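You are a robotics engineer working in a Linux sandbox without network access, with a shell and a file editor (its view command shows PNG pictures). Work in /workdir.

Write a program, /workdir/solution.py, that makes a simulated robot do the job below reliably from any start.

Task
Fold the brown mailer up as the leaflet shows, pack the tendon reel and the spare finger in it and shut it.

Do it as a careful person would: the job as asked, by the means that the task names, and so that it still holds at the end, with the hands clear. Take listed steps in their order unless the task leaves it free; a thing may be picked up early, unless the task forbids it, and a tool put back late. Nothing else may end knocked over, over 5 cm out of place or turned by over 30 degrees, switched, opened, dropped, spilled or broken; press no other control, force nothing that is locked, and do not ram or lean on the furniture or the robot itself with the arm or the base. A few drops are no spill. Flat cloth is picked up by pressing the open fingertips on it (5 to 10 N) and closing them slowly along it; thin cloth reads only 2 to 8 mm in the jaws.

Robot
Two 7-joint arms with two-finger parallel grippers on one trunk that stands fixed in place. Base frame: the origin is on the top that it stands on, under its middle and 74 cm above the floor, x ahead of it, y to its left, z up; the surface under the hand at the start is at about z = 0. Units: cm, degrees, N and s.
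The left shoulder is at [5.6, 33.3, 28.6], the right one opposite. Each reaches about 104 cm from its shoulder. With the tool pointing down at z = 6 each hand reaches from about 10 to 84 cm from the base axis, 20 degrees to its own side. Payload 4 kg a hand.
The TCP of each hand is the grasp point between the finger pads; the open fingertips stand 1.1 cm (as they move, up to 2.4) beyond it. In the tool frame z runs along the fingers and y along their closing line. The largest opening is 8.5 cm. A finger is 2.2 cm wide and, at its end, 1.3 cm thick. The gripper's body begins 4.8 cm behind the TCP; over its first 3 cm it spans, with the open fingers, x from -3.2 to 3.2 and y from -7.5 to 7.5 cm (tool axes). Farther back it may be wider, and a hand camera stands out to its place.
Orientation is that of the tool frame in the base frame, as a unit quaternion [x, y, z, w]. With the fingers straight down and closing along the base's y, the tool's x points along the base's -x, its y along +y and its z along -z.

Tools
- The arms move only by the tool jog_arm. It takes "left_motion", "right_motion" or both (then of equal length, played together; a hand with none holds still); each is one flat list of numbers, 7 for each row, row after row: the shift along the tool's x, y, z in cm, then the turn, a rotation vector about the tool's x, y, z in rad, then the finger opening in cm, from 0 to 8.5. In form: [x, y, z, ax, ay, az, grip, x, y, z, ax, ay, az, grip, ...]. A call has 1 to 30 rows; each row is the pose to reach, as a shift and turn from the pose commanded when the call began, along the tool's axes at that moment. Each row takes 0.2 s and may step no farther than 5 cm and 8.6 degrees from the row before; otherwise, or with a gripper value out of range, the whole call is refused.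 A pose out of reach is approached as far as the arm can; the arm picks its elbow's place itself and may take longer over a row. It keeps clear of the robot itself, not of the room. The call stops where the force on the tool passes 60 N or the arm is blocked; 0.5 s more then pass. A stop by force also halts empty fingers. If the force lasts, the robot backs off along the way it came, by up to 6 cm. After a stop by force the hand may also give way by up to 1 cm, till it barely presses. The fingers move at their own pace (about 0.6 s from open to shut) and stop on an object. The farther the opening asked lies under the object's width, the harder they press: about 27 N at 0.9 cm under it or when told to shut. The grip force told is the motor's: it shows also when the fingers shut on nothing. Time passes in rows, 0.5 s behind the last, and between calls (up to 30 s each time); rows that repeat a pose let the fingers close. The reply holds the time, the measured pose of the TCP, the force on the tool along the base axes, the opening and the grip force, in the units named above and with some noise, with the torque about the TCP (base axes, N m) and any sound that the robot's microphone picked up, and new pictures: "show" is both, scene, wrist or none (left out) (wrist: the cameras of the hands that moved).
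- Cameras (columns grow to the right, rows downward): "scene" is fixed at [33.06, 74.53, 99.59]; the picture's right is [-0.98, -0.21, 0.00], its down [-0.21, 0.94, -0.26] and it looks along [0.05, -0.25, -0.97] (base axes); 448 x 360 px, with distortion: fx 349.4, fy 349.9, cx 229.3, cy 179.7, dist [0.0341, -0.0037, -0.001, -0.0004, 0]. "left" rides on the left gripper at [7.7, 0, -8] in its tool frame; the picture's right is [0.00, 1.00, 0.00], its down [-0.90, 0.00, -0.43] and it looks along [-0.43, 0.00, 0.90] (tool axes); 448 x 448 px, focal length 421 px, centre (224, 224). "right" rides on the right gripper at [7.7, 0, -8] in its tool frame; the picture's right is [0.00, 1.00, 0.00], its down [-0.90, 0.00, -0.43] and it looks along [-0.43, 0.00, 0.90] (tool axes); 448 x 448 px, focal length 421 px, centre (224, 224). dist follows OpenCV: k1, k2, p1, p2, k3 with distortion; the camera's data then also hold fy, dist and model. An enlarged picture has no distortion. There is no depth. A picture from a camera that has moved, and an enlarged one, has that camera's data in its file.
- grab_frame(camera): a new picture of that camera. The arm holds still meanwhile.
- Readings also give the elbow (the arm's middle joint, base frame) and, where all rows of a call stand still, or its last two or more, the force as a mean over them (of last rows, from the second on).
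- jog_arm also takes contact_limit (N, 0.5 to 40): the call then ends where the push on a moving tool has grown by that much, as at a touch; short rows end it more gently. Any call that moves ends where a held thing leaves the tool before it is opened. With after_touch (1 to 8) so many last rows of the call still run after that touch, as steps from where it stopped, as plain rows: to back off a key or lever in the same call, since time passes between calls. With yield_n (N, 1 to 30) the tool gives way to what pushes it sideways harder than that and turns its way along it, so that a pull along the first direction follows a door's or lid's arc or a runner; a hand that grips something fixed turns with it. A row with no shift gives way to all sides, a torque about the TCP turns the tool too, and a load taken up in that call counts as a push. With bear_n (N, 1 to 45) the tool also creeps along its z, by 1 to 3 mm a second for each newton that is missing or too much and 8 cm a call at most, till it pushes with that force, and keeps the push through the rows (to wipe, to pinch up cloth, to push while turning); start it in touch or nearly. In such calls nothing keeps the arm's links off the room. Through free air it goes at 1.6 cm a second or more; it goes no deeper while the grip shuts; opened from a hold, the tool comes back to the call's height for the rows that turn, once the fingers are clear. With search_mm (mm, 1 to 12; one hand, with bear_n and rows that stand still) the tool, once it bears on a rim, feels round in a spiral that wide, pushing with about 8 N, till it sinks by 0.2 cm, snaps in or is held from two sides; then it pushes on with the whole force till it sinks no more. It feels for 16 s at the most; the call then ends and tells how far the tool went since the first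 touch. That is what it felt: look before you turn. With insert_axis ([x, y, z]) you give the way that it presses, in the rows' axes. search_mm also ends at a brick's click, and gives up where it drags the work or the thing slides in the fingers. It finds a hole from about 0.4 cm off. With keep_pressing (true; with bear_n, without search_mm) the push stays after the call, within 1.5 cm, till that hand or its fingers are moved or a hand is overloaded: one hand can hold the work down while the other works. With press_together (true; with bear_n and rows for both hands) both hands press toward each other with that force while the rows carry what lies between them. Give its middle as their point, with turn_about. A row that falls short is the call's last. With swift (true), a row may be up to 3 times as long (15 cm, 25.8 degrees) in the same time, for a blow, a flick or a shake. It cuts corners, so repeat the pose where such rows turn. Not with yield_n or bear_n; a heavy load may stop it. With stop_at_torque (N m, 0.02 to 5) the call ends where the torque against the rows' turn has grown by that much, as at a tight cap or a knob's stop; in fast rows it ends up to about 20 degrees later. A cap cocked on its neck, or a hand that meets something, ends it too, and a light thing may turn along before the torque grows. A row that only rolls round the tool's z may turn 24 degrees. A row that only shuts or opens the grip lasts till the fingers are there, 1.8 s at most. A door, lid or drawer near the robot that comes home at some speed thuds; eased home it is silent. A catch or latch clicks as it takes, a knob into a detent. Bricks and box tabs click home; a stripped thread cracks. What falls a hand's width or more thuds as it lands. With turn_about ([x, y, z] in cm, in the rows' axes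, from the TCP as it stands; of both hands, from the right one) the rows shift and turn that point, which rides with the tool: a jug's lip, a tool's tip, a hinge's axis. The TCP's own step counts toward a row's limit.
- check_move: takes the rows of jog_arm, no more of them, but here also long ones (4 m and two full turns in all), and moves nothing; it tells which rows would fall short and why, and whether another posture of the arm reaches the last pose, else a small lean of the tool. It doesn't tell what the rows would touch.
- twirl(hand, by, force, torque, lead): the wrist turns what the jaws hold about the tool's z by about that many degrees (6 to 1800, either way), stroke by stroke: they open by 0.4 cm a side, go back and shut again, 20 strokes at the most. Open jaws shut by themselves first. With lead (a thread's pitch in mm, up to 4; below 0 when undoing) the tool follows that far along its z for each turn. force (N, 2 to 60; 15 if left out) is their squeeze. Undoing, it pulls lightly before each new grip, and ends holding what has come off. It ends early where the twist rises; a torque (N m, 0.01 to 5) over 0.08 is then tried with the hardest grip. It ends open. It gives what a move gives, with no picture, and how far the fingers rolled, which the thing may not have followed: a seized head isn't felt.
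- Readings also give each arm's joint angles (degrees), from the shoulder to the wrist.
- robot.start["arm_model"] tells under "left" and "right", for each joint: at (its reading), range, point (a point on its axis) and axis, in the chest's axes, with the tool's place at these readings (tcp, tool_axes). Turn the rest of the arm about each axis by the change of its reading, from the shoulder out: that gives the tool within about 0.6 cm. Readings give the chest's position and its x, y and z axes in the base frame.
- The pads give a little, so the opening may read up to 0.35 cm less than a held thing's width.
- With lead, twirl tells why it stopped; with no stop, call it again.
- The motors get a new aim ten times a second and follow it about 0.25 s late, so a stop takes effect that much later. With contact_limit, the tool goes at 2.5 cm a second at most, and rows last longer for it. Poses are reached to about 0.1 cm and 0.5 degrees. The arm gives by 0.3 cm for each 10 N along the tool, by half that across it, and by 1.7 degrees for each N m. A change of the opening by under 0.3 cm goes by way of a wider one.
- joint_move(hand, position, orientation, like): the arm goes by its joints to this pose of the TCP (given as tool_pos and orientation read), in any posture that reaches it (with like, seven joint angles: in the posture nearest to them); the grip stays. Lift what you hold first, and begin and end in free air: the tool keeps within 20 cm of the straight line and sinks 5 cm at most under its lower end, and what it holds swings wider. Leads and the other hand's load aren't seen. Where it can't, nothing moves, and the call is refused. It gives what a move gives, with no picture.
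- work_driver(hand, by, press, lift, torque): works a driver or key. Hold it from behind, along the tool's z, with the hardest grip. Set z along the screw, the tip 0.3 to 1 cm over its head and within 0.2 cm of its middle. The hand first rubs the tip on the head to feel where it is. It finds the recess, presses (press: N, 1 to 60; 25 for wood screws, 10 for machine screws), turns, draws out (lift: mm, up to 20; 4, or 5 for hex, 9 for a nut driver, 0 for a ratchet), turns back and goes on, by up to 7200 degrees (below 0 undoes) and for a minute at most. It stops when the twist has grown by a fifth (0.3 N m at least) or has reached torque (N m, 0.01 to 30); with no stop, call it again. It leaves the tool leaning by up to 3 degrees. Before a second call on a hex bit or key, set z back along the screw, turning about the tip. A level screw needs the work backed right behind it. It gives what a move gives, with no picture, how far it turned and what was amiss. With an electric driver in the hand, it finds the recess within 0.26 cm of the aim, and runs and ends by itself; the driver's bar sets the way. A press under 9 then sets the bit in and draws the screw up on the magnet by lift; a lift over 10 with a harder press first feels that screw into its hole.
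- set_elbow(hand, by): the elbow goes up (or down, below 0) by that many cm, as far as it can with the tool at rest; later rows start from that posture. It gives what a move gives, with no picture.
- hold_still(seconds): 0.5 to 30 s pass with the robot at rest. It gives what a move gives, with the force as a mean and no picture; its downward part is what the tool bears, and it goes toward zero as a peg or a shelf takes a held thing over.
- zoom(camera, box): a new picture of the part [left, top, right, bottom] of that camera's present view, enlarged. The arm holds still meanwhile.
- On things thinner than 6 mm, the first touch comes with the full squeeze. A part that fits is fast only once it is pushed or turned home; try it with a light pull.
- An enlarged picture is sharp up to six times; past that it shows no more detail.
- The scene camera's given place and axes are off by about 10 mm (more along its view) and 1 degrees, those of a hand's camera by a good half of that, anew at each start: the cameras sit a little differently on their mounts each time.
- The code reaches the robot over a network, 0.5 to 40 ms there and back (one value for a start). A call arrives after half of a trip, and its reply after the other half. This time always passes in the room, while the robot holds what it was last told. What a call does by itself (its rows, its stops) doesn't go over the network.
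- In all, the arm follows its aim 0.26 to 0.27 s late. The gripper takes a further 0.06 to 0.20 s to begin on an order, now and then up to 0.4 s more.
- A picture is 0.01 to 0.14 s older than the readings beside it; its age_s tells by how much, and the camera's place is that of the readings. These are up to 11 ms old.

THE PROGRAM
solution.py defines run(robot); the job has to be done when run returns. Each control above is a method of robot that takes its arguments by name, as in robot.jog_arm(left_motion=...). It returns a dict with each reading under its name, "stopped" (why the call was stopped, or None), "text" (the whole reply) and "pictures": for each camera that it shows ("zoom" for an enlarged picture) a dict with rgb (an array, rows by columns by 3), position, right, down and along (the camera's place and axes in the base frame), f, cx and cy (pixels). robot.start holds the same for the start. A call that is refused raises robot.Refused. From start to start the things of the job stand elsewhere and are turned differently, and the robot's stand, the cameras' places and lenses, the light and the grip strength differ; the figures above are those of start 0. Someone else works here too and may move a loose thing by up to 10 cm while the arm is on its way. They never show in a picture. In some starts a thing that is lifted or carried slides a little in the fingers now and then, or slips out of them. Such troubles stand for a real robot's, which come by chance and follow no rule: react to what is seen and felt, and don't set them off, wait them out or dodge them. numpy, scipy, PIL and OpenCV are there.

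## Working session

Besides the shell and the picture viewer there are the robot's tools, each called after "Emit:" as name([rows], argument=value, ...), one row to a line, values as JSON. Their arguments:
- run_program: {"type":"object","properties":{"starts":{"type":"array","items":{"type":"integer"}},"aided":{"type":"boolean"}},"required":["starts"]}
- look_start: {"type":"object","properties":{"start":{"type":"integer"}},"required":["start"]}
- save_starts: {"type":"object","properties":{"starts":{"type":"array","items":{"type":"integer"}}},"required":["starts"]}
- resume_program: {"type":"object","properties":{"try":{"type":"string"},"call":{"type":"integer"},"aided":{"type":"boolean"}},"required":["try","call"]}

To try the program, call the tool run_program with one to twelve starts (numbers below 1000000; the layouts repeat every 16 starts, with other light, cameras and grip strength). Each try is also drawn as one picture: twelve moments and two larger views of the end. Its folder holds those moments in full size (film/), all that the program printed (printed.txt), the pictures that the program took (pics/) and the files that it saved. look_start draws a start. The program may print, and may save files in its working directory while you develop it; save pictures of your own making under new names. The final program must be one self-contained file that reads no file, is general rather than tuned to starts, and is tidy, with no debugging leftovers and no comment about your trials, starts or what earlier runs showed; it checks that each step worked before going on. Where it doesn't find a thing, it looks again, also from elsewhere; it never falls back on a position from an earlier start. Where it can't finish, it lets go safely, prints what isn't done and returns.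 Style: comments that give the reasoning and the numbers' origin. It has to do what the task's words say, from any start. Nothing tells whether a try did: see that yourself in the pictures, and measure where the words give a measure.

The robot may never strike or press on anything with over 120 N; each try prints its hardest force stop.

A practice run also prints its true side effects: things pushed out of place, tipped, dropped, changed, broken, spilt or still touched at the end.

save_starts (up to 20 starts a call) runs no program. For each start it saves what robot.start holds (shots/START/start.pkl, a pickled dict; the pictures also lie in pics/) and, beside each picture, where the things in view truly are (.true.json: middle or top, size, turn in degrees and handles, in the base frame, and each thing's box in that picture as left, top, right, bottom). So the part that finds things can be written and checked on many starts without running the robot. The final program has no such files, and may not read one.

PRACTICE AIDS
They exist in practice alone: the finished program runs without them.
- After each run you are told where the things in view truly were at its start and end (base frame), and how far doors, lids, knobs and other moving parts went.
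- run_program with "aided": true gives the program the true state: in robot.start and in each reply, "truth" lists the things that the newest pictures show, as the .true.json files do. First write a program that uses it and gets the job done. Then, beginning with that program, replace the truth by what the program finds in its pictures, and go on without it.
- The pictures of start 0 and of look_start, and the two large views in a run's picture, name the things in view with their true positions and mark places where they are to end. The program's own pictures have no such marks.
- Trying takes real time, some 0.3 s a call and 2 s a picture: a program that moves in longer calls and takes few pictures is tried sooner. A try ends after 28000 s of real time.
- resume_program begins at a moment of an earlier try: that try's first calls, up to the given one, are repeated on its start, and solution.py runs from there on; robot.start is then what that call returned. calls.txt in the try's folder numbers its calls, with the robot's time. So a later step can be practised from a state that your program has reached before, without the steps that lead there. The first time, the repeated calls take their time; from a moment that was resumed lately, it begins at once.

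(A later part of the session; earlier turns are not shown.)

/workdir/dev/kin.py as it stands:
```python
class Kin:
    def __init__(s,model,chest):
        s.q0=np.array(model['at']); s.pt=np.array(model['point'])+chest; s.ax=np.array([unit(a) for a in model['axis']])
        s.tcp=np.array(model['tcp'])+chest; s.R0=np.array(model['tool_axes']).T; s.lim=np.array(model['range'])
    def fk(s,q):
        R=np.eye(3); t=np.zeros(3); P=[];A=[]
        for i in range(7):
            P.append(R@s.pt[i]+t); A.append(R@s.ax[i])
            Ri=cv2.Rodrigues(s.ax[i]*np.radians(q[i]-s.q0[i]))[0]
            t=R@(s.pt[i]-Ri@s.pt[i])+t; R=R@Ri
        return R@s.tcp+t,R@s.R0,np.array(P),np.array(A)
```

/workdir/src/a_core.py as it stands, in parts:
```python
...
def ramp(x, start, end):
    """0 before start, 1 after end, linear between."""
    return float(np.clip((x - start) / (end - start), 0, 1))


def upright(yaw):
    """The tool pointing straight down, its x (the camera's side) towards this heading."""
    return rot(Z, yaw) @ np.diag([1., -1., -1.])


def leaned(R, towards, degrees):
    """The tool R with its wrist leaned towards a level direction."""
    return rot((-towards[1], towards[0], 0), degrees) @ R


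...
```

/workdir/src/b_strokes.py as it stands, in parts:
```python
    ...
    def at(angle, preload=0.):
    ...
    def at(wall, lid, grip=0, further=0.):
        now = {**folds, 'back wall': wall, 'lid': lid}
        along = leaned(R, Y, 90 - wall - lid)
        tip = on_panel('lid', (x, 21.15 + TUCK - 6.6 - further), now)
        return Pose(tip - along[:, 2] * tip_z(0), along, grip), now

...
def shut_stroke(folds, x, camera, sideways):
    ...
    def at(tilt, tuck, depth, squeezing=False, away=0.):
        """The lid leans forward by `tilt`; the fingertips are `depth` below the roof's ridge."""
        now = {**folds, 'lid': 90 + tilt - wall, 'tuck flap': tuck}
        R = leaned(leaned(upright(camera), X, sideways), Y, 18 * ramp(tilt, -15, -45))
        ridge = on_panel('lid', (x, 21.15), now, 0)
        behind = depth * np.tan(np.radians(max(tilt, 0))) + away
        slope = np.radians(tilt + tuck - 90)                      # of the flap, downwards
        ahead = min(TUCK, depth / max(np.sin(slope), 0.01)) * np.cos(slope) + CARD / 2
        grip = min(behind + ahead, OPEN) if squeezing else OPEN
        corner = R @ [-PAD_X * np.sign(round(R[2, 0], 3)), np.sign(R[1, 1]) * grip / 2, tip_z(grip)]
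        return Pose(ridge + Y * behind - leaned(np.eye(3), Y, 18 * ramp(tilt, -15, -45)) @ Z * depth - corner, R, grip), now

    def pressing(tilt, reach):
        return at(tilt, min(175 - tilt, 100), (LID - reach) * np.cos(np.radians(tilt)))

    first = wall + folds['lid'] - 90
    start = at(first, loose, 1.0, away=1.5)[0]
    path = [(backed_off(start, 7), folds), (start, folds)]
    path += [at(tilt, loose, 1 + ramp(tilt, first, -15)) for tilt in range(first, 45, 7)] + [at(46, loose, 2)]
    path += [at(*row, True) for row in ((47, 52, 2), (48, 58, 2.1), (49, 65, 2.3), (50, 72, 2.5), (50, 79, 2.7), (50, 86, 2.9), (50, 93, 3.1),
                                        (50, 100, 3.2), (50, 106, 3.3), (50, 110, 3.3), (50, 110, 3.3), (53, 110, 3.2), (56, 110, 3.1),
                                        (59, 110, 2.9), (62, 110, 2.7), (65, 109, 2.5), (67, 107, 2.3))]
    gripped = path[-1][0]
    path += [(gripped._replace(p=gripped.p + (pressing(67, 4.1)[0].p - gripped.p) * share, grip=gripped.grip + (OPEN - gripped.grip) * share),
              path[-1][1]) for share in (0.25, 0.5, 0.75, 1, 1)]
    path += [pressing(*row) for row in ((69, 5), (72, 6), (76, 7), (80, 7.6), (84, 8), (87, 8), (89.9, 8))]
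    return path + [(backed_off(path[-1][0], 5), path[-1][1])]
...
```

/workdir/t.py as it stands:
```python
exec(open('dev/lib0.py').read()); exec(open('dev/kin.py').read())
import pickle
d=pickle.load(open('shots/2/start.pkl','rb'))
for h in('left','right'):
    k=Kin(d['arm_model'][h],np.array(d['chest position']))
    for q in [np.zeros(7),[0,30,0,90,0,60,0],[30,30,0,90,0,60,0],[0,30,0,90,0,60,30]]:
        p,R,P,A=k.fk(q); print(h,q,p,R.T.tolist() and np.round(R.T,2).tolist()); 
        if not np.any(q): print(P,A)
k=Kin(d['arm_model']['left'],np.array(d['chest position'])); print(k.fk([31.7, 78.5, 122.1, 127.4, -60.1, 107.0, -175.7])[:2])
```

```bash
cd /workdir && cat src/c_plan.py src/d_arms.py
```

```text
# ---------------------------------------------------------------------------- the room

Table = namedtuple('Table', 'yaw low high')        # extent along its own axes; its +Y is towards the wall
Thing = namedtuple('Thing', 'site size')           # lying on the table: (x, y, yaw) and its box


def to_local(site, points):
    return (np.asarray(points, float) - [site[0], site[1], 0]) @ rot(Z, site[2])


def box_distance(points, low, high):
    beyond = np.maximum(np.subtract(low, points), points - high)
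    return norm(np.maximum(beyond, 0)) + np.minimum(beyond.max(-1), 0)


def rod_distance(points, a, b, radius):
    a, b = np.array(a, float), np.array(b, float)
    along = np.clip((points - a) @ (b - a) / ((b - a) @ (b - a)), 0, 1)
    return norm(points - a - along[..., None] * (b - a)) - radius


class Room:
    """Distance to everything that must not be touched, kept on a grid."""
    CORNER, CELL, SHAPE = np.array([-66, -105, 0.]), 1.5, (112, 141, 56)

    def __init__(self, table, leaflet):
        self.table = table
        self.points = p = self.CORNER + np.moveaxis(np.indices(self.SHAPE, 'f4'), 0, -1) * self.CELL
        far = 300
        parts = [rod_distance(p, shoulder - 40 * Z, shoulder, 4.7) for shoulder in SHOULDER.values()]
        parts += [np.maximum(norm(p[..., :2] + (1.5, 0)) - 4.6, p[..., 2] - 9),   # the trunk's foot,
                  box_distance(p, (-12, -3, 8), (8, 3, 13)),                   # its bracket
                  rod_distance(p, (-1, 0, 10), (-22, 0, 75), 3.5)]            # and its pole
        q = to_local(leaflet, p)                                              # an easel leaning back
        parts.append(np.maximum(box_distance(q, (-21.3, -9.8, -9), (21.3, far, 27)),
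                                -(q[..., 1] + 9.8) * 0.87 + q[..., 2] * 0.49))
        # The wall is behind the table, and other furniture, with things on it, may stand at its ends.
        q = to_local((0, 0, table.yaw), p)
        parts.append(table.high[1] + 1 - q[..., 1])
        end = np.minimum(table.high[0] - q[..., 0], q[..., 0] - table.low[0])
        parts += [np.maximum(end + 3, q[..., 2] - 20), np.maximum(end + 10, q[..., 2] - 38)]
        self.fixed = self.grid = np.minimum.reduce(parts).astype('f4')

    def set_things(self, things):
        self.grid = self.fixed.copy()
        for thing in things:
            q = to_local(thing.site, self.points[:, :, :12])
            half = np.array(thing.size) / 2
            near = box_distance(q, -half * [1, 1, 9], half * [1, 1, 2])
            self.grid[:, :, :12] = np.minimum(self.grid[:, :, :12], near)

    def gap(self, points):
        index = np.moveaxis((np.asarray(points) - self.CORNER) / self.CELL, -1, 0)
        return ndimage.map_coordinates(self.grid, index, order=1, mode='nearest')

    def arm_gap(self, balls):
        """The two balls next to the shoulder are left out: they always overlap its own column."""
        keep = np.r_[:len(BALLS) + 5, -3:0]
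        return (self.gap(balls[..., keep, :]) - ARM_RADII[keep]).min(-1)

    def on_table(self, points):
        """How far inside the table's edge."""
        q = to_local((0, 0, self.table.yaw), points)[..., :2]
        return np.minimum(q - self.table.low, self.table.high - q).min(-1)


# ---------------------------------------------------------------------------- choosing strokes and sites

def placed(sites, poses):
    """Poses of the mailer frame in the base frame, for one site or an array of them."""
    sites = np.asarray(sites, float)
    sites = sites.reshape(sites.shape[:-1] + (1,) * (np.ndim(poses.p) - 1) + (3,))
    turn = rot(Z, sites[..., 2])
    return Pose(apply(turn, poses.p) + sites * [1, 1, 0], turn @ poses.R, poses.grip)


def comfort(room, hand, poses):
    """Least margin of each pose, to the joints' limits and (less 1 cm) to the room."""
    ease = posture(hand, poses.p, poses.R)[2]
    fine = ease > 0
    balls = arm_balls(hand, poses.p[fine], poses.R[fine], np.broadcast_to(poses.grip, ease.shape)[fine])[0]
    ease[fine] = np.minimum(ease[fine], room.arm_gap(balls) - 1)
    return ease


def margins(room, step, sites, worker):
    """Margins of all of a step's strokes and holds at these sites; over 3 cm is as good as any."""
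    strokes = comfort(room, worker, placed(sites, step.keys)).min(-1)
    strokes = np.minimum(strokes, np.minimum(3 * step.stroke_room, 3))
    if not step.may_hold:
        return strokes, np.full(strokes.shape[:-1] + (1,), 3.)
    holding = placed(sites, step.hold_poses)
    holds = np.minimum.reduce([comfort(room, OTHER[worker], holding), comfort(room, OTHER[worker], placed(sites, step.hovers)),
                               room.on_table(holding.p + holding.R[..., 2] * 2) - 4.5])
    return strokes, np.minimum(holds, np.minimum(3 * step.hold_room, 3))


def best_margin(room, step, sites):
    """For each site, the margin of the step's best pair of stroke and hold."""
    best = np.full(len(sites), -9.)
    for worker, k in itertools.product(HANDS, range(0, len(sites), 100)):
        strokes, holds = margins(room, step.prepare(), sites[k:k + 100], worker)
        pairs = np.minimum(np.minimum(strokes[:, :, None], holds[:, None]), 2 * step.apart)
        best[k:k + 100] = np.maximum(best[k:k + 100], pairs.max((1, 2)))
    return best


Plan = namedtuple('Plan', 'margin worker stroke hold')


def plans(room, step, site, held=None):
    """The ways to do a step where the mailer lies, best first; `held` is the (hand, hold) in use."""
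    options = []
    for worker in HANDS:
        strokes, holds = margins(room, step.prepare(), site, worker)
        pairs = np.minimum(np.minimum(strokes[:, None], holds), 2 * step.apart)
        merit = pairs + 0.15 * (strokes[:, None] + holds + np.minimum(step.apart, 4)) - step.twist / 60
        merit -= 0.03 * lean_of(step.keys.R[:, 2, None])          # upright is surer
        if step.may_hold:
            merit -= 0.01 * lean_of(step.hold_poses.R)
            merit += [held is not None and held[0] != worker and held[1] is hold for hold in step.holds]
        options += [(-merit[i, j], pairs[i, j], worker, i, j) for i, j in zip(*np.nonzero(pairs > 0))]
    for _, margin, worker, i, j in sorted(options)[:400]:
        if not step.may_hold:
            yield Plan(margin, worker, step.strokes[i], None)
            continue
        working = arm_balls(worker, *placed(site, Pose(*(part[i] for part in step.keys))))[0]
        holding = arm_balls(OTHER[worker], *placed(site, step.holds[j].pose))[0]
        links = slice(len(BALLS) - 2, None)
        if min(balls_gap(working, ARM_RADII, holding[links], ARM_RADII[links]).min(),
               balls_gap(working[:, links], ARM_RADII[links], holding, ARM_RADII).min()) > 2.5:
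            yield Plan(margin, worker, step.strokes[i], step.holds[j])


class Slides:
    """All the sites that the card can be slid to without brushing anything, and the ways there."""
    REACH, CELL, TURN = 32, 1.0, 5

    def __init__(self, room, site, folds):
        self.room = room
        rim = np.concatenate([on_panel(name, along_outline(panel.outline, 3), folds) for name, panel in PANELS.items()])
        self.rim = rim[np.unique((rim / 1.5).round(), axis=0, return_index=True)[1]]
        steps = np.arange(-self.REACH, self.REACH + 1) * self.CELL
        # A flat blank can only be drawn along under the fingertips, which does not turn it.
        turns = np.arange(0, 360, self.TURN) if 'front wall' in folds else [0]
        self.sites = site + np.stack(np.meshgrid(steps, steps, turns, indexing='ij'), -1)
        # A card that starts close to something may keep that distance at first.
        self.start = np.array(site, float)
        self.least = min(self.clearance(self.start) - 0.15, 1.2)
        free = np.stack([self.is_free(layer) for layer in np.moveaxis(self.sites, 2, 0)], -1)
        index = np.arange(free.size).reshape(free.shape)
        links = []
        for move in itertools.product((-1, 0, 1), repeat=3):
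            if move > (0, 0, 0) and abs(move[2]) < len(turns):
                neighbour = np.roll(index, move, (0, 1, 2))
                both = free & free.flat[neighbour]
                both[[0, -1]] = both[:, [0, -1]] = False
                cost = norm(np.multiply(move, (self.CELL, self.CELL, self.TURN * 0.2)))
                links.append((index[both], neighbour[both], np.full(both.sum(), cost)))
        a, b, cost = map(np.concatenate, zip(*links))
        self.cost, self.previous = dijkstra(sparse.csr_matrix((cost, (a, b)), shape=(free.size,) * 2), False,
                                            index[self.REACH, self.REACH, 0], return_predecessors=True)
        self.coarse = (index[2::3, 2::3, ::2] if len(turns) > 1 else index[::2, ::2]).ravel()
        self.sites = self.sites.reshape(-1, 3)

    def clearance(self, sites):
        return self.room.gap(placed(sites, Pose(self.rim, np.eye(3), 0)).p).min(-1)

    def is_free(self, sites):
        corners = placed(sites, Pose(np.pad(PANELS['base'].outline, ((0, 0), (0, 1))), np.eye(3), 0)).p
        support = self.room.on_table(corners)
        away = norm((sites - self.start)[..., :2]) + abs(wrap((sites - self.start)[..., 2])) * 0.2
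        free = (support.mean(-1) > 4) | (away < 6)
        free[free] = self.clearance(sites[free]) > np.minimum(self.least + 0.08 * away[free], 1.2)
        return free

    def route(self, goal):
        """Sites along the way to one of self.sites, with the grid's stairs cut off."""
        cells = [goal]
        while self.previous[cells[-1]] >= 0:
            cells.append(self.previous[cells[-1]])
        sites = self.sites[cells[::-1]]
        sites[:, 2] = np.unwrap(sites[:, 2], period=360)
        route, k = [sites[0]], 0
        while k < len(sites) - 1:
            for j in range(len(sites) - 1, k, -1):
                line = np.linspace(sites[k], sites[j], j - k + 1)[1:]
                if j == k + 1 or self.is_free(line).all():
                    break
            route += list(line)
            k = j
        return np.array(route)


def better_sites(room, slides, steps, wanted):
    """Indices of reachable sites that suit the longest run of the coming steps, best first."""
    cells = slides.coarse[np.isfinite(slides.cost[slides.coarse])]
    cells = cells[slides.clearance(slides.sites[cells]) > min(slides.least, 1.2)]
    least, runs = np.full(len(cells), 2.), []
    for step in steps:
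        least = np.minimum(least, best_margin(room, step, slides.sites[cells]))
        cells, least = cells[least > wanted], least[least > wanted]
        if not len(cells):
            break
        order = np.argsort(slides.cost[cells] * 0.02 - least)
        runs.append(cells[order[:12]])
        cells, least = cells[order[:900]], least[order[:900]]
    return [cell for run in runs[::-1] for cell in run]


# ---------------------------------------------------------------------------- ways through free air

def polar(hand, pose):
    """A pose as heading and distance from the arm's column, height, lean (2) and roll.

    The roll is counted as the last joint counts it, so that straight lines in these numbers
    never run through that joint's end.
    """
    offset, axis = pose.p - SHOULDER[hand], pose.R[:, 2]
    lean = lean_of(pose.R) * -axis[:2] / (norm(axis[:2]) + 1e-12)
    straight = leaned(pose.R, lean + 1e-12, -norm(lean))
    elbow, wrist, _ = posture(hand, pose.p, pose.R)
    joint = heading((wrist - elbow) @ pose.R)
    roll = joint + wrap(heading(straight[:, 0]) - heading(offset) - joint)
    return np.array([heading(offset), norm(offset[:2]), pose.p[2], *lean, roll])


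def from_polar(hand, rows, grip):
    rows = np.asarray(rows, float)
    p = SHOULDER[hand] * [1, 1, 0] + rot(Z, rows[:, 0])[..., 0] * rows[:, 1:2] + rows[:, 2:3] * Z
    lean = Rotation.from_rotvec(np.radians(np.stack([-rows[:, 4], rows[:, 3], 0 * rows[:, 0]], -1))).as_matrix()
    return Pose(p, lean @ upright(rows[:, 0] + rows[:, 5]), np.full(len(rows), grip))


POLAR_CM = np.array([0.75, 1, 1, 0.5, 0.5, 0.4])                 # what a unit of each is worth as a way


def polar_line(a, b):
    return np.linspace(a, b, int(norm((b - a) * POLAR_CM) / 1.5) + 2)[1:]


def air_route(room, hand, start, goal, other_balls, card_dots, load=()):
    """Poses from start to goal that keep clear of everything, or None.

    Tried in turn: straight, up and over, and two random trees grown towards each other.  `load`
    are balls (x, y, z, radius) in the tool frame.  Next to its ends a way need be no roomier
    than they are.
    """
    ends = np.array([polar(hand, start), polar(hand, goal)])
    load = np.reshape(load, (-1, 4))

    def gaps(rows):
        poses = from_polar(hand, rows, goal.grip)
        balls, ease = arm_balls(hand, *poses)
        found = [ease + 1.5, room.arm_gap(balls), balls_gap(balls, ARM_RADII, other_balls, ARM_RADII) - 0.5,
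                 (balls[..., 2] - ARM_RADII).min(-1) - 0.5, [hand_gap(Pose(*pose), card_dots) for pose in zip(*poses)]]
        if len(load):
            carried = poses.p[:, None] + load[:, :3] @ np.swapaxes(poses.R, -1, -2)
            found += [(room.gap(carried) - load[:, 3]).min(-1), balls_gap(carried, load[:, 3], other_balls, ARM_RADII),
                      balls_gap(carried, load[:, 3], card_dots, np.zeros(len(card_dots)))]
        return np.transpose(found)

    at_ends = gaps(ends)
    if at_ends[1, 2] < -0.5:                                      # the other arm is where this one is to go
        return None

    def free_run(a, b):
        """The rows from a towards b, as far as they are free."""
        rows = polar_line(a, b)
        away = norm((rows[:, None] - ends) * POLAR_CM)
        wanted = np.minimum((at_ends + 0.05 * away[..., None]).min(1), 1.6) - 0.15
        return rows[np.logical_and.accumulate((gaps(rows) >= wanted).all(1))]

    def is_free(a, b):
        return len(free_run(a, b)) == len(polar_line(a, b))

    def grown():
        random = np.random.default_rng(0)
        trees = [[[end]] for end in ends]                         # each node is its way from the root
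        for k in range(300):
            aim = ends[random.integers(2)] + (random.normal(size=6) * [30, 12, 6, 16, 16, 50] + [0, 0, 14, 0, 0, 0]) * random.random()
            met = []
            for tree in trees[::(-1) ** k]:
                way = min(tree, key=lambda way: norm((way[-1] - aim) * POLAR_CM))
                run = free_run(way[-1], aim)
                if not len(run):
                    break
                tree.append(way + [run[-1]])
                met.append(tree[-1])
                if len(met) == 2 and np.allclose(run[-1], aim):
                    there, back = met[::(-1) ** k]
                    return there + back[-2::-1]
                aim = run[-1]
        return None

    simple = [ends] + [[ends[0], *(np.r_[end[:2], max(end[2], height), end[3:]] for end in ends), ends[1]]
                       for height in (ends[:, 2].max() + 3, 20, 28, 36)]
    corners = next((way for way in simple if all(map(is_free, way, way[1:]))), None)
    corners = grown() if corners is None else corners
    if corners is None:
        return None
    rows, k = [], 0
    while k < len(corners) - 1:                                   # leave out the corners that are not needed
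        j = next(j for j in range(len(corners) - 1, k, -1) if j == k + 1 or is_free(corners[k], corners[j]))
        rows, k = rows + list(polar_line(corners[k], corners[j])), j
    return [Pose(*pose) for pose in zip(*from_polar(hand, rows, goal.grip))]


def resting_poses(room, hand, near, avoid):
    """High, upright poses for an idle hand that keep clear of these arm balls, nearest first."""
    rows = np.array(list(itertools.product(range(-150, 151, 12), (30, 38, 46, 54), (27, 34), [0], [0], (-90, 0, 90))))
    poses = from_polar(hand, rows, near.grip)
    balls = arm_balls(hand, *poses)[0]
    margin = np.minimum(comfort(room, hand, poses), balls_gap(balls[:, None], ARM_RADII, avoid, ARM_RADII).min(1) / 2.5)
    cost = norm((rows - polar(hand, near)) * POLAR_CM) - 12 * np.minimum(margin, 4)
    return [Pose(*(part[k] for part in poses)) for k in np.argsort(cost) if margin[k] > 1.5]


# ---------------------------------------------------------------------------- driving the arms

class Arms:
    """The robot's controls in terms of poses in the base frame."""

    def __init__(self, robot):
        self.robot, self.reading, self.clicks = robot, robot.start, 0
        self.aim = {hand: self.pose(hand) for hand in HANDS}     # what each hand was last told

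    def pose(self, hand):
        return Pose(np.array(self.reading[f'{hand}_tool_pos'], float),
                    Rotation.from_quat(self.reading[f'{hand}_orientation']).as_matrix(),
                    float(np.clip(self.reading[f'{hand}_grip_width'], 0, OPEN)))

    def force(self, hand):
        return np.array(self.reading.get(f'{hand}_mean force', self.reading[f'{hand}_wrist_force']), float)

    def torque(self, hand):
        """About the TCP, in N cm."""
        return np.array(self.reading[f'{hand}_wrist_torque'], float) * 100

    def balls(self, hand):
        return arm_balls(hand, *self.pose(hand), np.array(self.reading[f'{hand}_elbow'], float))[0]

    def take(self, reading):
        self.clicks += 'click' in reading['text']
        if 'left_tool_pos' in reading:
            self.reading = reading
        return reading

    def settle(self, hand, turn=False):
        """Count from where the hand is.  After a stop the robot does so too, also for its turn."""
        pose, aim = self.pose(hand), self.aim[hand]
        self.aim[hand] = Pose(pose.p, pose.R if turn else aim.R, aim.grip)

    def move(self, hand, poses, stride=4.6, swing=8.2, **options):
        """Run through these poses, a row each or more if far apart.  Returns why it stopped."""
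        rows, last = [], self.aim[hand]
        for pose in poses:
            turn = rotvec(last.R.T @ pose.R)
            count = int(max(norm(pose.p - last.p) / stride, np.degrees(norm(turn)) / swing)) + 1
            rows += [Pose(last.p + (pose.p - last.p) * share, last.R @ Rotation.from_rotvec(turn * share).as_matrix(), pose.grip)
                     for share in np.arange(1, count + 1) / count]
            last = pose
        while rows:
            origin = self.aim[hand]
            batch = list(itertools.takewhile(lambda row: norm(rotvec(origin.R.T @ row.R)) < 2.6, rows[:30]))
            motion = [float(value) for row in batch
                      for value in (*(row.p - origin.p) @ origin.R, *rotvec(origin.R.T @ row.R), row.grip)]
            reading = self.take(self.robot.jog_arm(**{f'{hand}_motion': motion}, **options))
            self.aim[hand], rows = batch[-1], rows[len(batch):]
            if reading['stopped']:
                self.settle(hand, True)
            elif 'bear_n' in options:
                # The robot has crept on by itself, and its aim lies ahead by what the arm gives.
                way = origin.R @ options['insert_axis']
                give = options['bear_n'] * (0.015 + 0.015 * (way @ origin.R[:, 2]) ** 2)
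                crept = way * ((self.pose(hand).p - batch[-1].p) @ way + give)
                self.aim[hand], *rows = [row._replace(p=row.p + crept) for row in [batch[-1]] + rows]
            if reading['stopped'] and 'held thing left' in reading['stopped']:
                # Also told when fingertips merely come off the card: go on from the nearest row.
                nearest = np.argmin([norm(row.p - self.aim[hand].p) for row in batch])
                rows = batch[nearest + 1:] + rows
            elif reading['stopped']:
                return reading['stopped']
        return None

    def raise_elbow(self, hand):
        """The elbow drifts sideways over long ways; the planner counts on its being up."""
        pose = self.pose(hand)
        if norm(posture(hand, pose.p, pose.R)[0] - self.reading[f'{hand}_elbow']) > 6:
            self.take(self.robot.set_elbow(hand=hand, by=6))
            print('   elbow', hand, posture(hand, pose.p, pose.R)[0], self.reading[f'{hand}_elbow'])  #dev

    def shift(self, hand, by, **options):
        return self.move(hand, [self.aim[hand]._replace(p=self.aim[hand].p + by)], **options)

    def grip(self, hand, opening):
        self.move(hand, [self.aim[hand]._replace(grip=opening)] * 5)

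    def touch(self, hand, by, force, stride=0.2):
        """Go slowly until something is felt."""
        return self.shift(hand, by, stride=stride, contact_limit=force) is not None

    def bear(self, hand, poses, force, way=-Z, **options):
        """Run through poses while the robot keeps up a push."""
        return self.move(hand, poses, bear_n=force, insert_axis=(way @ self.aim[hand].R).tolist(), **options)
```

```bash
cd /workdir && cat src/g_job.py; cat dev/aid.py dev/m1.py dev/off.py dev/diag.py /tmp/t.py build rs
```

```text
# ---------------------------------------------------------------------------- the job

class Job:
    def __init__(self, robot):
        self.arms = Arms(robot)
        self.room = self.site = None
        self.folds = {}
        self.held = None                  # (hand, hold) while the card is being held
        self.anchor = None                # the holder's pose and the site when it first touched

    # ------------------------------------------------------------------ getting about

    def card_dots(self):
        return raised_dots({}) if self.site is None else to_world(self.site, raised_dots(self.folds))

    def fly(self, hand, route):
        """Take the hand along a way through free air."""
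        arms = self.arms
        # The route's poses are 1.5 cm apart: take longer strides except next to its ends.
        rows = [pose for k, pose in enumerate(route, 1 - len(route))
                if k % (2 if min(-k, k + len(route)) < 7 else 3) == 0]
        arms.settle(hand)
        stopped = arms.move(hand, rows)
        there = arms.pose(hand)
        if stopped or norm(there.p - route[-1].p) > 1 or norm(rotvec(there.R.T @ route[-1].R)) > 0.06:
            raise Trouble(f'the {hand} hand did not get where it was sent ({stopped or "out of reach"})')
        arms.raise_elbow(hand)
        arms.settle(hand)

    def try_flights(self, flights, load=()):
        """Do these (hand, goal) flights one after the other, provided that there is a way for all."""
        poses = {hand: self.arms.pose(hand) for hand in HANDS}
        balls = {hand: self.arms.balls(hand) for hand in HANDS}
        routes = []
        for hand, goal in flights:
            routes.append(air_route(self.room, hand, poses[hand], goal, balls[OTHER[hand]], self.card_dots(), load))
            if routes[-1] is None:
                return False
            poses[hand], balls[hand] = goal, arm_balls(hand, *goal)[0]
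        for (hand, _), route in zip(flights, routes):
            self.fly(hand, route)
        return True

    def asides(self, hand, poses):
        """A few flights that put an idle hand where the other one can take these poses."""
        avoid = np.concatenate([arm_balls(OTHER[hand], *poses)[0], self.arms.balls(OTHER[hand])[None]])
        return [(hand, pose) for pose in resting_poses(self.room, hand, self.arms.aim[hand], avoid)[:45:15]]

    def travel(self, hand, goal, load=(), then=None):
        """Fly one hand, with the other one stepping aside if it is in the way there or of the poses `then`."""
        then = stacked([goal]) if then is None else then
        clear = balls_gap(self.arms.balls(OTHER[hand]), ARM_RADII, arm_balls(hand, *then)[0], ARM_RADII).min() > 3
        return ((clear and self.try_flights([(hand, goal)], load))
                or any(self.try_flights([aside, (hand, goal)], load) for aside in self.asides(OTHER[hand], then)))

    def meet(self, goals):
        """Fly both hands to their goals, in whichever order leaves room."""
        orders = [[(hand, goals[hand]) for hand in order] for order in (HANDS, HANDS[::-1])]
        return (any(self.try_flights(order) for order in orders)
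                or any(self.try_flights([aside, first, second]) for first, second in orders
                       for aside in self.asides(second[0], stacked([first[1]]))))

    # ------------------------------------------------------------------ holding the card

    def take_hold(self, hand, hold, force):
        arms = self.arms
        pose = placed(self.site, hold.pose)
        if hold.kind == 'pinch':
            astride = backed_off(placed(self.site, hold.hover), -7)
            if arms.move(hand, [astride], contact_limit=5):
                raise Trouble('a finger met the front wall from above')
            arms.move(hand, [pose._replace(grip=3.5)] + [pose] * 5)
            self.anchor = pose, self.site
        else:
            arms.move(hand, [pose._replace(p=pose.p + Z * 0.7)], stride=1.5)
            if not arms.touch(hand, -1.3 * Z, 2.5):
                raise Trouble('nothing to hold down where the card should be')
            self.anchor = arms.pose(hand), self.site
            arms.bear(hand, [arms.aim[hand]] * 8, force, keep_pressing=True)
            self.even_out(hand, force)
        self.held = hand, hold
        self.follow_holder()

    def even_out(self, hand, force):
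        """The arm twists under load: share the push between both tips and take out any drag."""
        arms = self.arms
        for _ in range(3):
            pose, push, aim = arms.pose(hand), arms.force(hand), arms.aim[hand]
            tip = pose.p + pose.R[:, 2] * tip_z(pose.grip)
            axis = unit(np.cross(pose.R[:, 1], Z))
            torque = (arms.torque(hand) - np.cross(tip - pose.p, push)) @ axis
            if abs(torque) < 0.8 * force and norm(push[:2]) < 0.15 * force:
                break
            turn = rot(axis, torque * 0.02)                       # the wrist gives 0.017 degrees per N cm
            evened = Pose(tip + turn @ (aim.p - tip) + push * [1, 1, 0] / 35, turn @ aim.R, aim.grip)
            arms.bear(hand, [evened] * 4, force, keep_pressing=True)

    def follow_holder(self):
        """The card goes with the fingers that hold it, which give a little under load."""
        (then, site), now = self.anchor, self.arms.pose(self.held[0])
        turn = wrap(heading(now.R @ then.R.T @ X))
        tips = [pose.p + pose.R[:, 2] * tip_z(now.grip) for pose in (then, now)]
        centre = tips[1] + rot(Z, turn) @ (site * [1, 1, 0] - tips[0])
        self.site = np.array([*centre[:2], site[2] + turn])

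    def let_go(self):
        if not self.held:
            return
        arms, (hand, hold) = self.arms, self.held
        arms.settle(hand)
        if hold.kind == 'pinch':
            arms.move(hand, [arms.aim[hand]._replace(grip=3.5)] * 3 + [backed_off(placed(self.site, hold.hover), -7)] * 2)
        else:
            arms.bear(hand, [arms.aim[hand]] * 6, 2.5)            # ease off first, or the card is flicked along
            self.follow_holder()
            arms.shift(hand, Z * 1.5, stride=0.5)
        self.held = None
        arms.move(hand, [placed(self.site, hold.hover)], stride=2)

    def slide(self, route):
        """Draw the card along these sites, taking a new hold wherever the last one runs out."""
        arms, dots, k = self.arms, raised_dots(self.folds), 0
        unheld = raised_dots(self.folds, set(PANELS) - {'front wall'})
        pinched = 'front wall' in self.folds
        holds = [hold for hold in HOLDS if hold.kind in (('pinch',) if pinched else ('base', 'flap'))
                 and min(hand_gap(hold.pose._replace(grip=hold.hover.grip), dots, slice(2, None)),
                         hand_gap(hold.pose, unheld), hand_gap(hold.hover, dots)) > 0.4]
        poses = placed(route, stacked([hold.pose for hold in holds]))
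        support = 9 if pinched else self.room.on_table(poses.p + poses.R[..., 2] * 2) - 4.5
        margin = {hand: np.minimum(comfort(self.room, hand, poses), support) for hand in HANDS}
        while k < len(route) - 1:
            options = []
            for hand in HANDS:
                least = np.minimum.accumulate(margin[hand][k:])
                options += [(run - 1, min(least[run - 1, j], 3) - holds[j].pose.R[2, 2] * 4, hand, j)
                            for j, run in enumerate((least > 0.3).sum(0)) if run > 1]
            if not options:
                raise Trouble('no hand can slide the card any further')
            run, _, hand, j = max(options)
            self.let_go()
            way = Pose(poses.p[k:k + run + 1, j], poses.R[k:k + run + 1, j], OPEN)
            if not self.travel(hand, placed(self.site, holds[j].hover), then=way):
                raise Trouble('no free way to the card')
            self.take_hold(hand, holds[j], 8)
            # Aim at the planned sites, whatever the hold has done to the card.
            aim = arms.aim[hand]
            grasp = Pose(to_local(self.site, aim.p), rot(Z, -self.site[2]) @ aim.R, aim.grip)
            rows = [placed(site, grasp) for site in route[k + 1:k + run + 1]]
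            if pinched:
                arms.move(hand, [row._replace(p=row.p + Z * 0.1) for row in rows] + rows[-1:])
            else:
                arms.bear(hand, [aim._replace(p=row.p) for row in rows], 8, stride=0.5)
            self.follow_holder()
            self.let_go()
            k += run

    # ------------------------------------------------------------------ bending

    def press_edge(self, hand, beside, out, push):
        """Slide a fingertip along the table until it presses on the card's edge.

        The card is 2.4 mm thick and the arm finds its aim to 1 mm, so the tip's height is set by
        force: it bears lightly on the table, where the arm gives 1 cm for 33 N.
        """
        arms = self.arms
        arms.move(hand, [beside._replace(p=beside.p + Z * 0.6)], stride=1.5)
        if not arms.touch(hand, -1.0 * Z, 2.5):
            raise Trouble('the table was not felt beside the card')
        table = arms.pose(hand).p[2]
        lightly = min(0.5 * push, 4)
        arms.shift(hand, Z * (arms.force(hand)[2] - lightly) / 33)
        arms.shift(hand, -out * 0.8, stride=0.4)
        for attempt in range(6):
            force, above = arms.force(hand), arms.pose(hand).p[2] - table
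            self.eyes.probe(f'h{above:.2f}')  #dev
            if above > CARD / 2:
                return False
            # More than this, and the push might all be the table's friction.
            if attempt and 0.8 < force[2] < push and force @ out > max(0.6 * force[2] + 0.3 * push, 0.7 * push):
                return True
            rise = (force[2] - lightly) / 33 - max(above, 0) * (force[2] < 0.8)
            arms.bear(hand, [arms.aim[hand]._replace(p=arms.aim[hand].p + Z * rise)] * 10, push, -out)
        return True

    def start_flap(self, hand, lift, beside):
        """Lift a flat flap by its edge until it stays a little above the table.

        Returns where the tool met the edge, or None if the edge slipped off.
        """
        arms, turn = self.arms, rot(Z, self.site[2])
        out = turn @ lift.out
        pressing = self.press_edge(hand, beside, out, lift.push)
        felt, edge, carried = arms.pose(hand), arms.aim[hand], False
        if pressing:
            give = lift.push / 22                                 # arm and card give 1 cm for 22 N
            arc = [edge._replace(p=edge.p + out * give + turn @ swung(
                       lift, {name: share * angle for name, angle in lift.top.items()}, give))
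                   for share in np.r_[np.arange(0.04, 0.6, 0.05), 0.7, 0.85, 1, 1, 1]]
            if lift.panel != 'tuck flap':
                arms.bear(hand, arc, lift.push, -out)
            else:                                                 # a constant push would buckle the lid
                arms.move(hand, arc)
            carried = norm(arms.force(hand)) > 2
            self.eyes.probe('top', True)  #dev
            arms.move(hand, [*arc[-4:-8:-1], arc[-7]._replace(p=arc[-7].p + out * (give + 2.2))])
        arms.move(hand, [beside._replace(p=felt.p + out * 1.8 + Z * 0.7)])
        arms.settle(hand)
        self.eyes.probe('rest', True)  #dev
        return felt.p if carried else None

    def stroke(self, step, plan):
        arms, hand = self.arms, plan.worker
        path = [placed(self.site, pose) for pose in plan.stroke]
        if step.kind == 'side':
            # The holder tilts the card about the far side's crease.
            out, level = rot(Z, self.site[2]) @ X * SIGN[step.subject], arms.aim[OTHER[hand]]
            tilt = self.site * [1, 1, 0] - out * HALF_X, rot(np.cross(out, Z), SIDE_TILT)
            path = [swivelled(pose, *tilt) for pose in path]
        if step.kind == 'side':
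            arms.move(OTHER[hand], [swivelled(level, *tilt)] * 2, swing=1)
            arms.move(hand, [path[1]], stride=1.5)
            arms.bear(hand, [arms.aim[hand]] * 12, 3.5, -out)
            self.eyes.probe('edge', True)  #dev
            offset, path = out * ((arms.aim[hand].p - path[2].p) @ out + 0.2), path[3:]
        elif step.kind == 'wall':
            lift = LIFTS[step.subject]
            for _ in range(4):
                felt = self.start_flap(hand, lift, path[1])
                if felt is not None:
                    break
            else:
                raise Trouble('the edge kept slipping off the finger')
            # Take the edge anew, now well up on the finger, and go on from where it is felt.
            out, offset = rot(Z, self.site[2]) @ lift.out, felt - path[2].p
            path[7] = path[7]._replace(p=path[7].p + out * 0.3)
            arms.move(hand, [pose._replace(p=pose.p + offset) for pose in path[4:8]], stride=2.5)
            arms.bear(hand, [arms.aim[hand]] * 9, 0.7 * lift.push, -out)
            self.eyes.probe('again')  #dev
            offset, path = offset + out * ((arms.aim[hand].p - path[7].p - offset) @ out + 0.3), path[8:]
        elif step.kind == 'tuck':
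            arms.move(hand, [path[1]], stride=1.5)
            if not arms.touch(hand, -2.0 * Z, 2):
                raise Trouble('the edge of the tuck flap was not felt')
            offset, path = arms.aim[hand].p - path[2].p, path[3:]
        else:
            if arms.move(hand, [path[1]], contact_limit=5):
                raise Trouble('the finger met the card too early')
            offset, path = 0, path[2:]
        if step.kind == 'upright':
            # Near 150 degrees the ears come up against the sides; from there on it takes force and time.
            lowest = np.argmin([pose.p[2] for pose in path])
            arms.move(hand, path[:lowest])
            arms.bear(hand, [arms.aim[hand]] * 60, 35)
            self.eyes.probe('press', True)  #dev
            path = path[lowest:]
        self.eyes.note(step, plan, offset)
        stopped = self.eyes.run(hand, [pose._replace(p=pose.p + offset) for pose in path])
        if step.kind == 'side':
            arms.move(OTHER[hand], [level] * 2, swing=1)
        if stopped:
            raise Trouble(stopped)

    def bend(self, step, coming):
        plan = next(plans(self.room, step, self.site, self.held), None)
        if plan is None or plan.margin < (0.8 if self.folds else 0.2):
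            self.let_go()
            slides = Slides(self.room, self.site, self.folds)
            for cell in better_sites(self.room, slides, coming, 0.9):
                if next(plans(self.room, step, slides.sites[cell]), None):
                    self.slide(slides.route(cell))
                    self.eyes.find_card()
                    break
            plan = next(plans(self.room, step, self.site), None)
            if plan is None:
                raise Trouble('no place where both hands can work on the card')
        for plan in itertools.islice(plans(self.room, step, self.site, self.held), 0, 24, 6):
            holder, start = OTHER[plan.worker], placed(self.site, plan.stroke[0])
            if self.held and self.held[0] == holder and self.held[1] is plan.hold and self.try_flights([(plan.worker, start)]):
                break
            self.let_go()
            if self.meet({plan.worker: start, holder: placed(self.site, plan.hold.hover)}):
                self.take_hold(holder, plan.hold, 12 if plan.hold.kind == 'rim' else 36)
                break
        else:
            raise Trouble('no free way to the card')
        self.stroke(step, plan)
        self.folds = step.after
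        self.follow_holder()


# ======================= development stand-ins (truth) =======================
import pickle,os,time
from PIL import Image
np.set_printoptions(precision=2,suppress=True,linewidth=200)
TRUTH={}
def _take(self,r,old=Arms.take):
    for t in r.get('truth') or []:
        if t['name']!='lid': TRUTH[t['name'].replace('brown mailer ','')]=dict(t,at=r.get('t'))
    if r.get('stopped') and 'as much as was asked' not in r['stopped']: print('   stop:',r['stopped'][:150])
    for ln in r['text'].split('\n'):
        if 'out of reach' in ln or 'sound' in ln.lower() or 'click' in ln: print('   ~',ln[:200])
    NCALL[0]+=1
    return old(self,r)
NCALL=[-1]
Arms.take=_take
SHORT=lambda n:''.join(w[0] for w in n.split()) if n not in('lid','left lid wing','right lid wing') else {'lid':'lid','left lid wing':'lwing','right lid wing':'rwing'}[n]
def angles(): return ' '.join(f"{SHORT(k)}={t['now']:.0f}" for k,t in sorted(TRUTH.items()) if 'now' in t and abs(t['now'])>.6)
def tsite(n): t=TRUTH[n]; return np.array([*t['centre'][:2],t['yaw']],float)
class Eyes:
    def __init__(s,job): s.job=job; job.arms.take(job.arms.robot.start); s.k=0; s.chunk=99
    def find_card(s):
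        s.snap(); j=s.job; t=tsite('brown mailer')
        if j.site is not None: print('  site error',to_local(j.site,t*[1,1,0])[:2],wrap(t[2]-j.site[2]).round(1))
        j.site=t; print('  ',s.changes())
    def snap(s,name=None,half=17):
        a=s.job.arms; j=s.job
        if not hasattr(s,'sc'): s.sc=a.take(a.robot.grab_frame(camera='scene'))['pictures']['scene']
        if j.site is None: return
        p=s.sc; d=to_world(j.site,[0,2,5])-p['position']; z=d@p['along']; u=p['f']*(d@p['right'])/z+p['cx']; v=p['f']*(d@p['down'])/z+p['cy']; w=p['f']*half/z
        r=a.take(a.robot.zoom(camera='scene',box=[int(b) for b in(max(0,u-w),max(0,v-w*.8),min(448,u+w),min(360,v+w*.8))]))
        s.k+=1; Image.fromarray(r['pictures']['zoom']['rgb']).save(f'z{s.k:02d}{name or ""}.png')
    def note(s,step,plan,offset):
        s.snap(); print('  ',s.changes()); j=s.job; R=plan.stroke[2].R; H=plan.hold.pose
        print(f'{step.subject}: {plan.worker} margin {plan.margin:.1f} axis',-R[:,2],'cam',R[:,0],'tip',plan.stroke[2].p+R[:,2]*2.4,'| hold',plan.hold.kind,H.p+H.R[:,2]*2,-H.R[:,2],'| offset',rot(Z,-j.site[2])@(offset+np.zeros(3)),'call',NCALL[0])
    def run(s,hand,path):
        a=s.job.arms; j=s.job
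        for k in range(0,len(path),s.chunk):
            st=a.move(hand,path[k:k+s.chunk])
            if s.chunk<99:
                F=a.force(hand); e=a.pose(hand).p-a.aim[hand].p
                if getattr(s,'pics',0): s.snap()
                print(f'   {min(k+s.chunk,len(path))}/{len(path)} z{s.k} F',(F@rot(Z,j.site[2])).round(1),'err',e@rot(Z,j.site[2]),'g %.2f'%a.pose(hand).grip,s.changes(),'H',(a.force(OTHER[hand])@rot(Z,j.site[2])).round(0))
            if st: return st
    def changes(s):
        now=dict(w.split('=') for w in angles().split()); t=tsite('brown mailer'); j=s.job
        now['e']=','.join('%.1f'%v for v in (*to_local(j.site,t*[1,1,0])[:2],wrap(t[2]-j.site[2])))
        old=getattr(s,'old',{}); s.old=now
        return ' '.join(f'{k}={now.get(k,0)}' for k in sorted({*now,*old}) if now.get(k)!=old.get(k))
    def probe(s,label,look=False):
        j=s.job; a=j.arms; h=OTHER[j.held[0]]; F=a.force(h)@rot(Z,j.site[2])
        if look: a.take(a.robot.grab_frame(camera='scene'))
        print(f' [{label} {F.round(1)}',angles() if look else '',end=']\n' if label=='rest' else ']',flush=True)
    def report(s,label):
        s.snap(label.replace(' ','_')); j=s.job; t=tsite('brown mailer')
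        print(f'== {label} t={j.arms.reading["t"]:.0f} call {NCALL[0]} z{s.k}:',angles(),'| site',j.site,'err',to_local(j.site,t*[1,1,0])[:2],wrap(t[2]-j.site[2]).round(1),TRUTH['brown mailer'].get('tilt'),flush=True)
def aided_job(robot,layout=None):
    job=Job(robot); job.eyes.snap()
    if layout is None: layout=min(LAY,key=lambda k:norm(LAY[k]['brown mailer']-tsite('brown mailer')))
    job.room=Room(table_of(layout),LEAF.get(layout) or LAY[layout]['leaflet'])
    job.room.set_things([Thing(tsite(n) if n in TRUTH else LAY[layout][n],z) for n,z in(('tendon reel',(5,5,1.7)),('spare finger',(11.5,1.8,1.9))) if n in TRUTH or n in LAY[layout]])
    job.site=tsite('brown mailer'); return job
def save(job,k):
    h=job.held and (job.held[0],[i for i,x in enumerate(HOLDS) if x is job.held[1]][0])
    pickle.dump(dict(k=k,site=job.site,folds=job.folds,call=NCALL[0],held=h,anchor=job.anchor and (tuple(job.anchor[0]),job.anchor[1]),aim={h:tuple(p) for h,p in job.arms.aim.items()},truth=TRUTH,extra=getattr(job,'extra',None)),open(f'state{k}.pkl','wb'))
def resumed(robot,layout):
    import base64
    d=pickle.loads(base64.b64decode(STATE)); TRUTH.update(d['truth']); job=Job(robot); NCALL[0]=d['call']
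    job.room=Room(table_of(layout),LEAF.get(layout) or LAY[layout]['leaflet'])
    if d['k']<=11: job.room.set_things([Thing(LAY[layout][n],z) for n,z in(('tendon reel',(5,5,1.7)),('spare finger',(11.5,1.8,1.9)))])
    job.site,job.folds=d['site'],d['folds']; job.held=d['held'] and (d['held'][0],HOLDS[d['held'][1]]); job.anchor=d['anchor'] and (Pose(*d['anchor'][0]),d['anchor'][1])
    job.arms.aim={h:Pose(*p) for h,p in d['aim'].items()}; job.extra=d['extra']
    return job,d['k']
STATE=None
def ft(job,label=''):
    a=job.arms; M=rot(Z,job.site[2]); r=a.reading; out=f'{label:8s}'
    for h in HANDS:
        P=a.pose(h); out+=f" {h[0]}: tip{to_local(job.site,P.p+P.R[:,2]*tip_z(P.grip))} F{(a.force(h)@M).round(1)} T{(np.array(r[h+'_wrist_torque'])@M*100).round(0)}"
    print(out,flush=True)
def run(robot):
    job,k0=resumed(robot,LAYOUT) if STATE else (aided_job(robot),0); steps=leaflet_steps()
    job.folds=steps[k0].before
    for k in range(k0,LAST):
        step=steps[k]
        job.eyes.chunk=CHUNK.get(k,99)
        job.eyes.pics=True
        job.bend(step,steps[k:11] if k<11 else steps[k:]); job.eyes.report(step.subject); save(job,k+1)
        if step.subject in TRUTH and TRUTH[step.subject]['now']<50: return
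CHUNK={3:8,7:7,8:4}; LAST=9
import sys,time,glob,pickle,os
exec(''.join(open(f).read() for f in sorted(glob.glob('/workdir/src/[abc]_*.py'))+['/workdir/dev/lay.py','/workdir/dev/tables.py']))
np.set_printoptions(precision=1,suppress=True,linewidth=200)
def world(s):
    T=truth_things(s); site=lambda t:np.array([*t['centre'][:2],t['yaw']])
    room=Room(table_of(s),LEAF.get(s) or site(T['leaflet']))
    things=[Thing(site(T[n]),T[n]['size']) for n in('tendon reel','spare finger') if n in T]
    room.set_things(things); return room,site(T['brown mailer']),things
if __name__=='__main__':
    steps=[s.prepare() for s in leaflet_steps()[:int(os.environ.get("N",15))]]
    print('best possible',[round(float(np.minimum(np.minimum(3*s.stroke_room[:,None],3*s.hold_room),2*s.apart).max()),1) for s in steps])
    for s in map(int,sys.argv[1:]):
        t=time.time(); room,site,things=world(s); print('== layout',s,site)
        k=0; line=''
        while k<len(steps):
            if k==11: room.set_things([])
            p=next(plans(room,steps[k],site),None)
            if p is None or p.margin<(.8 if k else .2):
                sl=Slides(room,site,steps[k].before); c=better_sites(room,sl,steps[k:11] if k<11 else steps[k:],.9)
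                c=[i for i in c if next(plans(room,steps[k],sl.sites[i]),None)]
                if not c and p is None: line+=f'\n   STUCK at {steps[k].subject} reachable {np.isfinite(sl.cost).sum()} least {sl.least:.1f}'; break
                if c: site=sl.sites[c[0]]; line+=f'\n   slide {sl.cost[c[0]]:.0f} to {site}: '; p=next(plans(room,steps[k],site))
            line+=f' {k}{p.worker[0]}{p.margin:.1f}'; k+=1
        print(line,f'  ({time.time()-t:.0f}s)',flush=True)
exec(open('/workdir/dev/off.py').read().split("if __name__")[0])
import collections
def why(s,show=12):
    states=[f for _,f in s.make(*s.choices[0])]; keys=sorted({0,1,*some(range(2,len(states)),22)})
    D={k:{n:raised_dots(states[k],[n]) for n in PANELS} for k in keys}; res=[]
    for c in s.choices:
        st=[p for p,_ in s.make(*c)]; worst=(min(hand_gap(st[0]._replace(p=p),d) for n,d in D[0].items() if n not in s.touched for p in np.linspace(st[0].p,st[1].p,4)),-1,'approach',0)
        for k in keys:
            worst=min(worst,(lowest_link(st[k])-CARD,k,'table',0))
            for n,d in D[k].items():
                if len(d)<2: continue
                t=n in s.touched; g=hand_gap(st[k],d,slice(2,None) if t else slice(None))+.6*t
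                if g<worst[0]: worst=(g,k,n,int(np.argmin([hand_gap(st[k],d,slice(i,i+1)) if i>1 or not t else 9 for i in range(12)])))
        res.append((round(float(worst[0]),2),*worst[1:],c))
    res.sort(reverse=True); print(len(states),'rows; ok',sum(r[0]>=.3 for r in res),'of',len(res))
    for r in res[:show]: print('  ',r)
    print(collections.Counter((r[2],r[3],r[1]) for r in res if -1.2<r[0]<.3).most_common(10))
if __name__=='__main__': why(leaflet_steps()[int(sys.argv[1])],int(sys.argv[2]) if len(sys.argv)>2 else 12)
exec(open('/workdir/dev/off.py').read().split("if __name__")[0])
S=leaflet_steps()
for k in map(int,sys.argv[1:]):
    s=S[k]; t=time.time(); s.prepare(); print(k,s.kind,s.subject,len(s.choices),len(s.strokes),len(s.holds),(s.apart>0).sum(),'%.1fs'%(time.time()-t))
    if len(s.strokes)<25:
        ok=[c for c in s.choices if any(all(np.allclose(a.p,b[0].p) and np.allclose(a.R,b[0].R) for a,b in zip(st,s.make(*c))) for st in s.strokes)]
        print('   ',ok,s.stroke_room)
#!/bin/sh
# ./build main.py : src parts + development stand-ins + a main
cat src/[a-d]_*.py src/g_*.py dev/tables.py dev/aid.py "$@" > solution.py; python -m py_compile solution.py
#!/bin/sh
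# ./rs runs/033_start2 k main.py : build main with the state saved before step k; prints the call to resume from
python - "$1" "$2" <<'EOP'
import sys,base64,pickle
b=open(f'{sys.argv[1]}/state{sys.argv[2]}.pkl','rb').read(); print('resume',sys.argv[1].split('/')[-1],'call',pickle.loads(b)['call'])
open('/workdir/dev/state.py','w').write(f'STATE={base64.b64encode(b)!r}\nLAYOUT={int(sys.argv[1].split("start")[1].split("_")[0])%16}\n')
EOP
shift; shift; ./build dev/state.py "$@"
```

```bash
cd /workdir && python - <<'EOF'
import re
p='src/b_strokes.py'; s=open(p).read()
s=s.replace("""        R = leaned(leaned(upright(camera), X, sideways), Y, 18 * ramp(tilt, -15, -45))
""","""        back = leaned(np.eye(3), Y, 34 * ramp(tilt, 0, -48))     # or the flap would reach the palm
        R = back @ leaned(upright(camera), X, sideways)
""")
s=s.replace("ridge + Y * behind - leaned(np.eye(3), Y, 18 * ramp(tilt, -15, -45)) @ Z * depth - corner","ridge + back @ (Y * behind - Z * depth) - corner")
s=s.replace("at(tilt, loose, 1 + ramp(tilt, first, -15)) for tilt","at(tilt, loose, 1 + ramp(tilt, -20, 10)) for tilt")
open(p,'w').write(s)
EOF
python dev/diag.py 14 8; python /tmp/t.py 11 12 13 14
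```

```text
47 rows; ok 30 of 30
   (0.9, 1, 'tuck flap', 6, (2.5, 180, 0))
   (0.9, 1, 'tuck flap', 6, (2.5, 0, 0))
   (0.9, 1, 'tuck flap', 6, (0, 180, 0))
   (0.9, 1, 'tuck flap', 6, (0, 0, 0))
   (0.9, 1, 'tuck flap', 6, (-2.5, 180, 0))
   (0.9, 1, 'tuck flap', 6, (-2.5, 0, 0))
   (0.75, 1, 'tuck flap', 6, (2.5, 180, -10))
   (0.75, 1, 'tuck flap', 6, (2.5, 0, -10))
[]
11 wing left lid wing 108 94 6 494 2.4s
12 wing right lid wing 108 94 6 494 2.3s
13 tuck tuck flap 6 6 1 6 0.1s
    [(-2.5, 0), (-2.5, 180), (0, 0), (0, 180), (2.5, 0), (2.5, 180)] [0.9 0.9 0.9 0.9 0.9 0.9]
14 shut lid 30 30 20 342 1.7s
```

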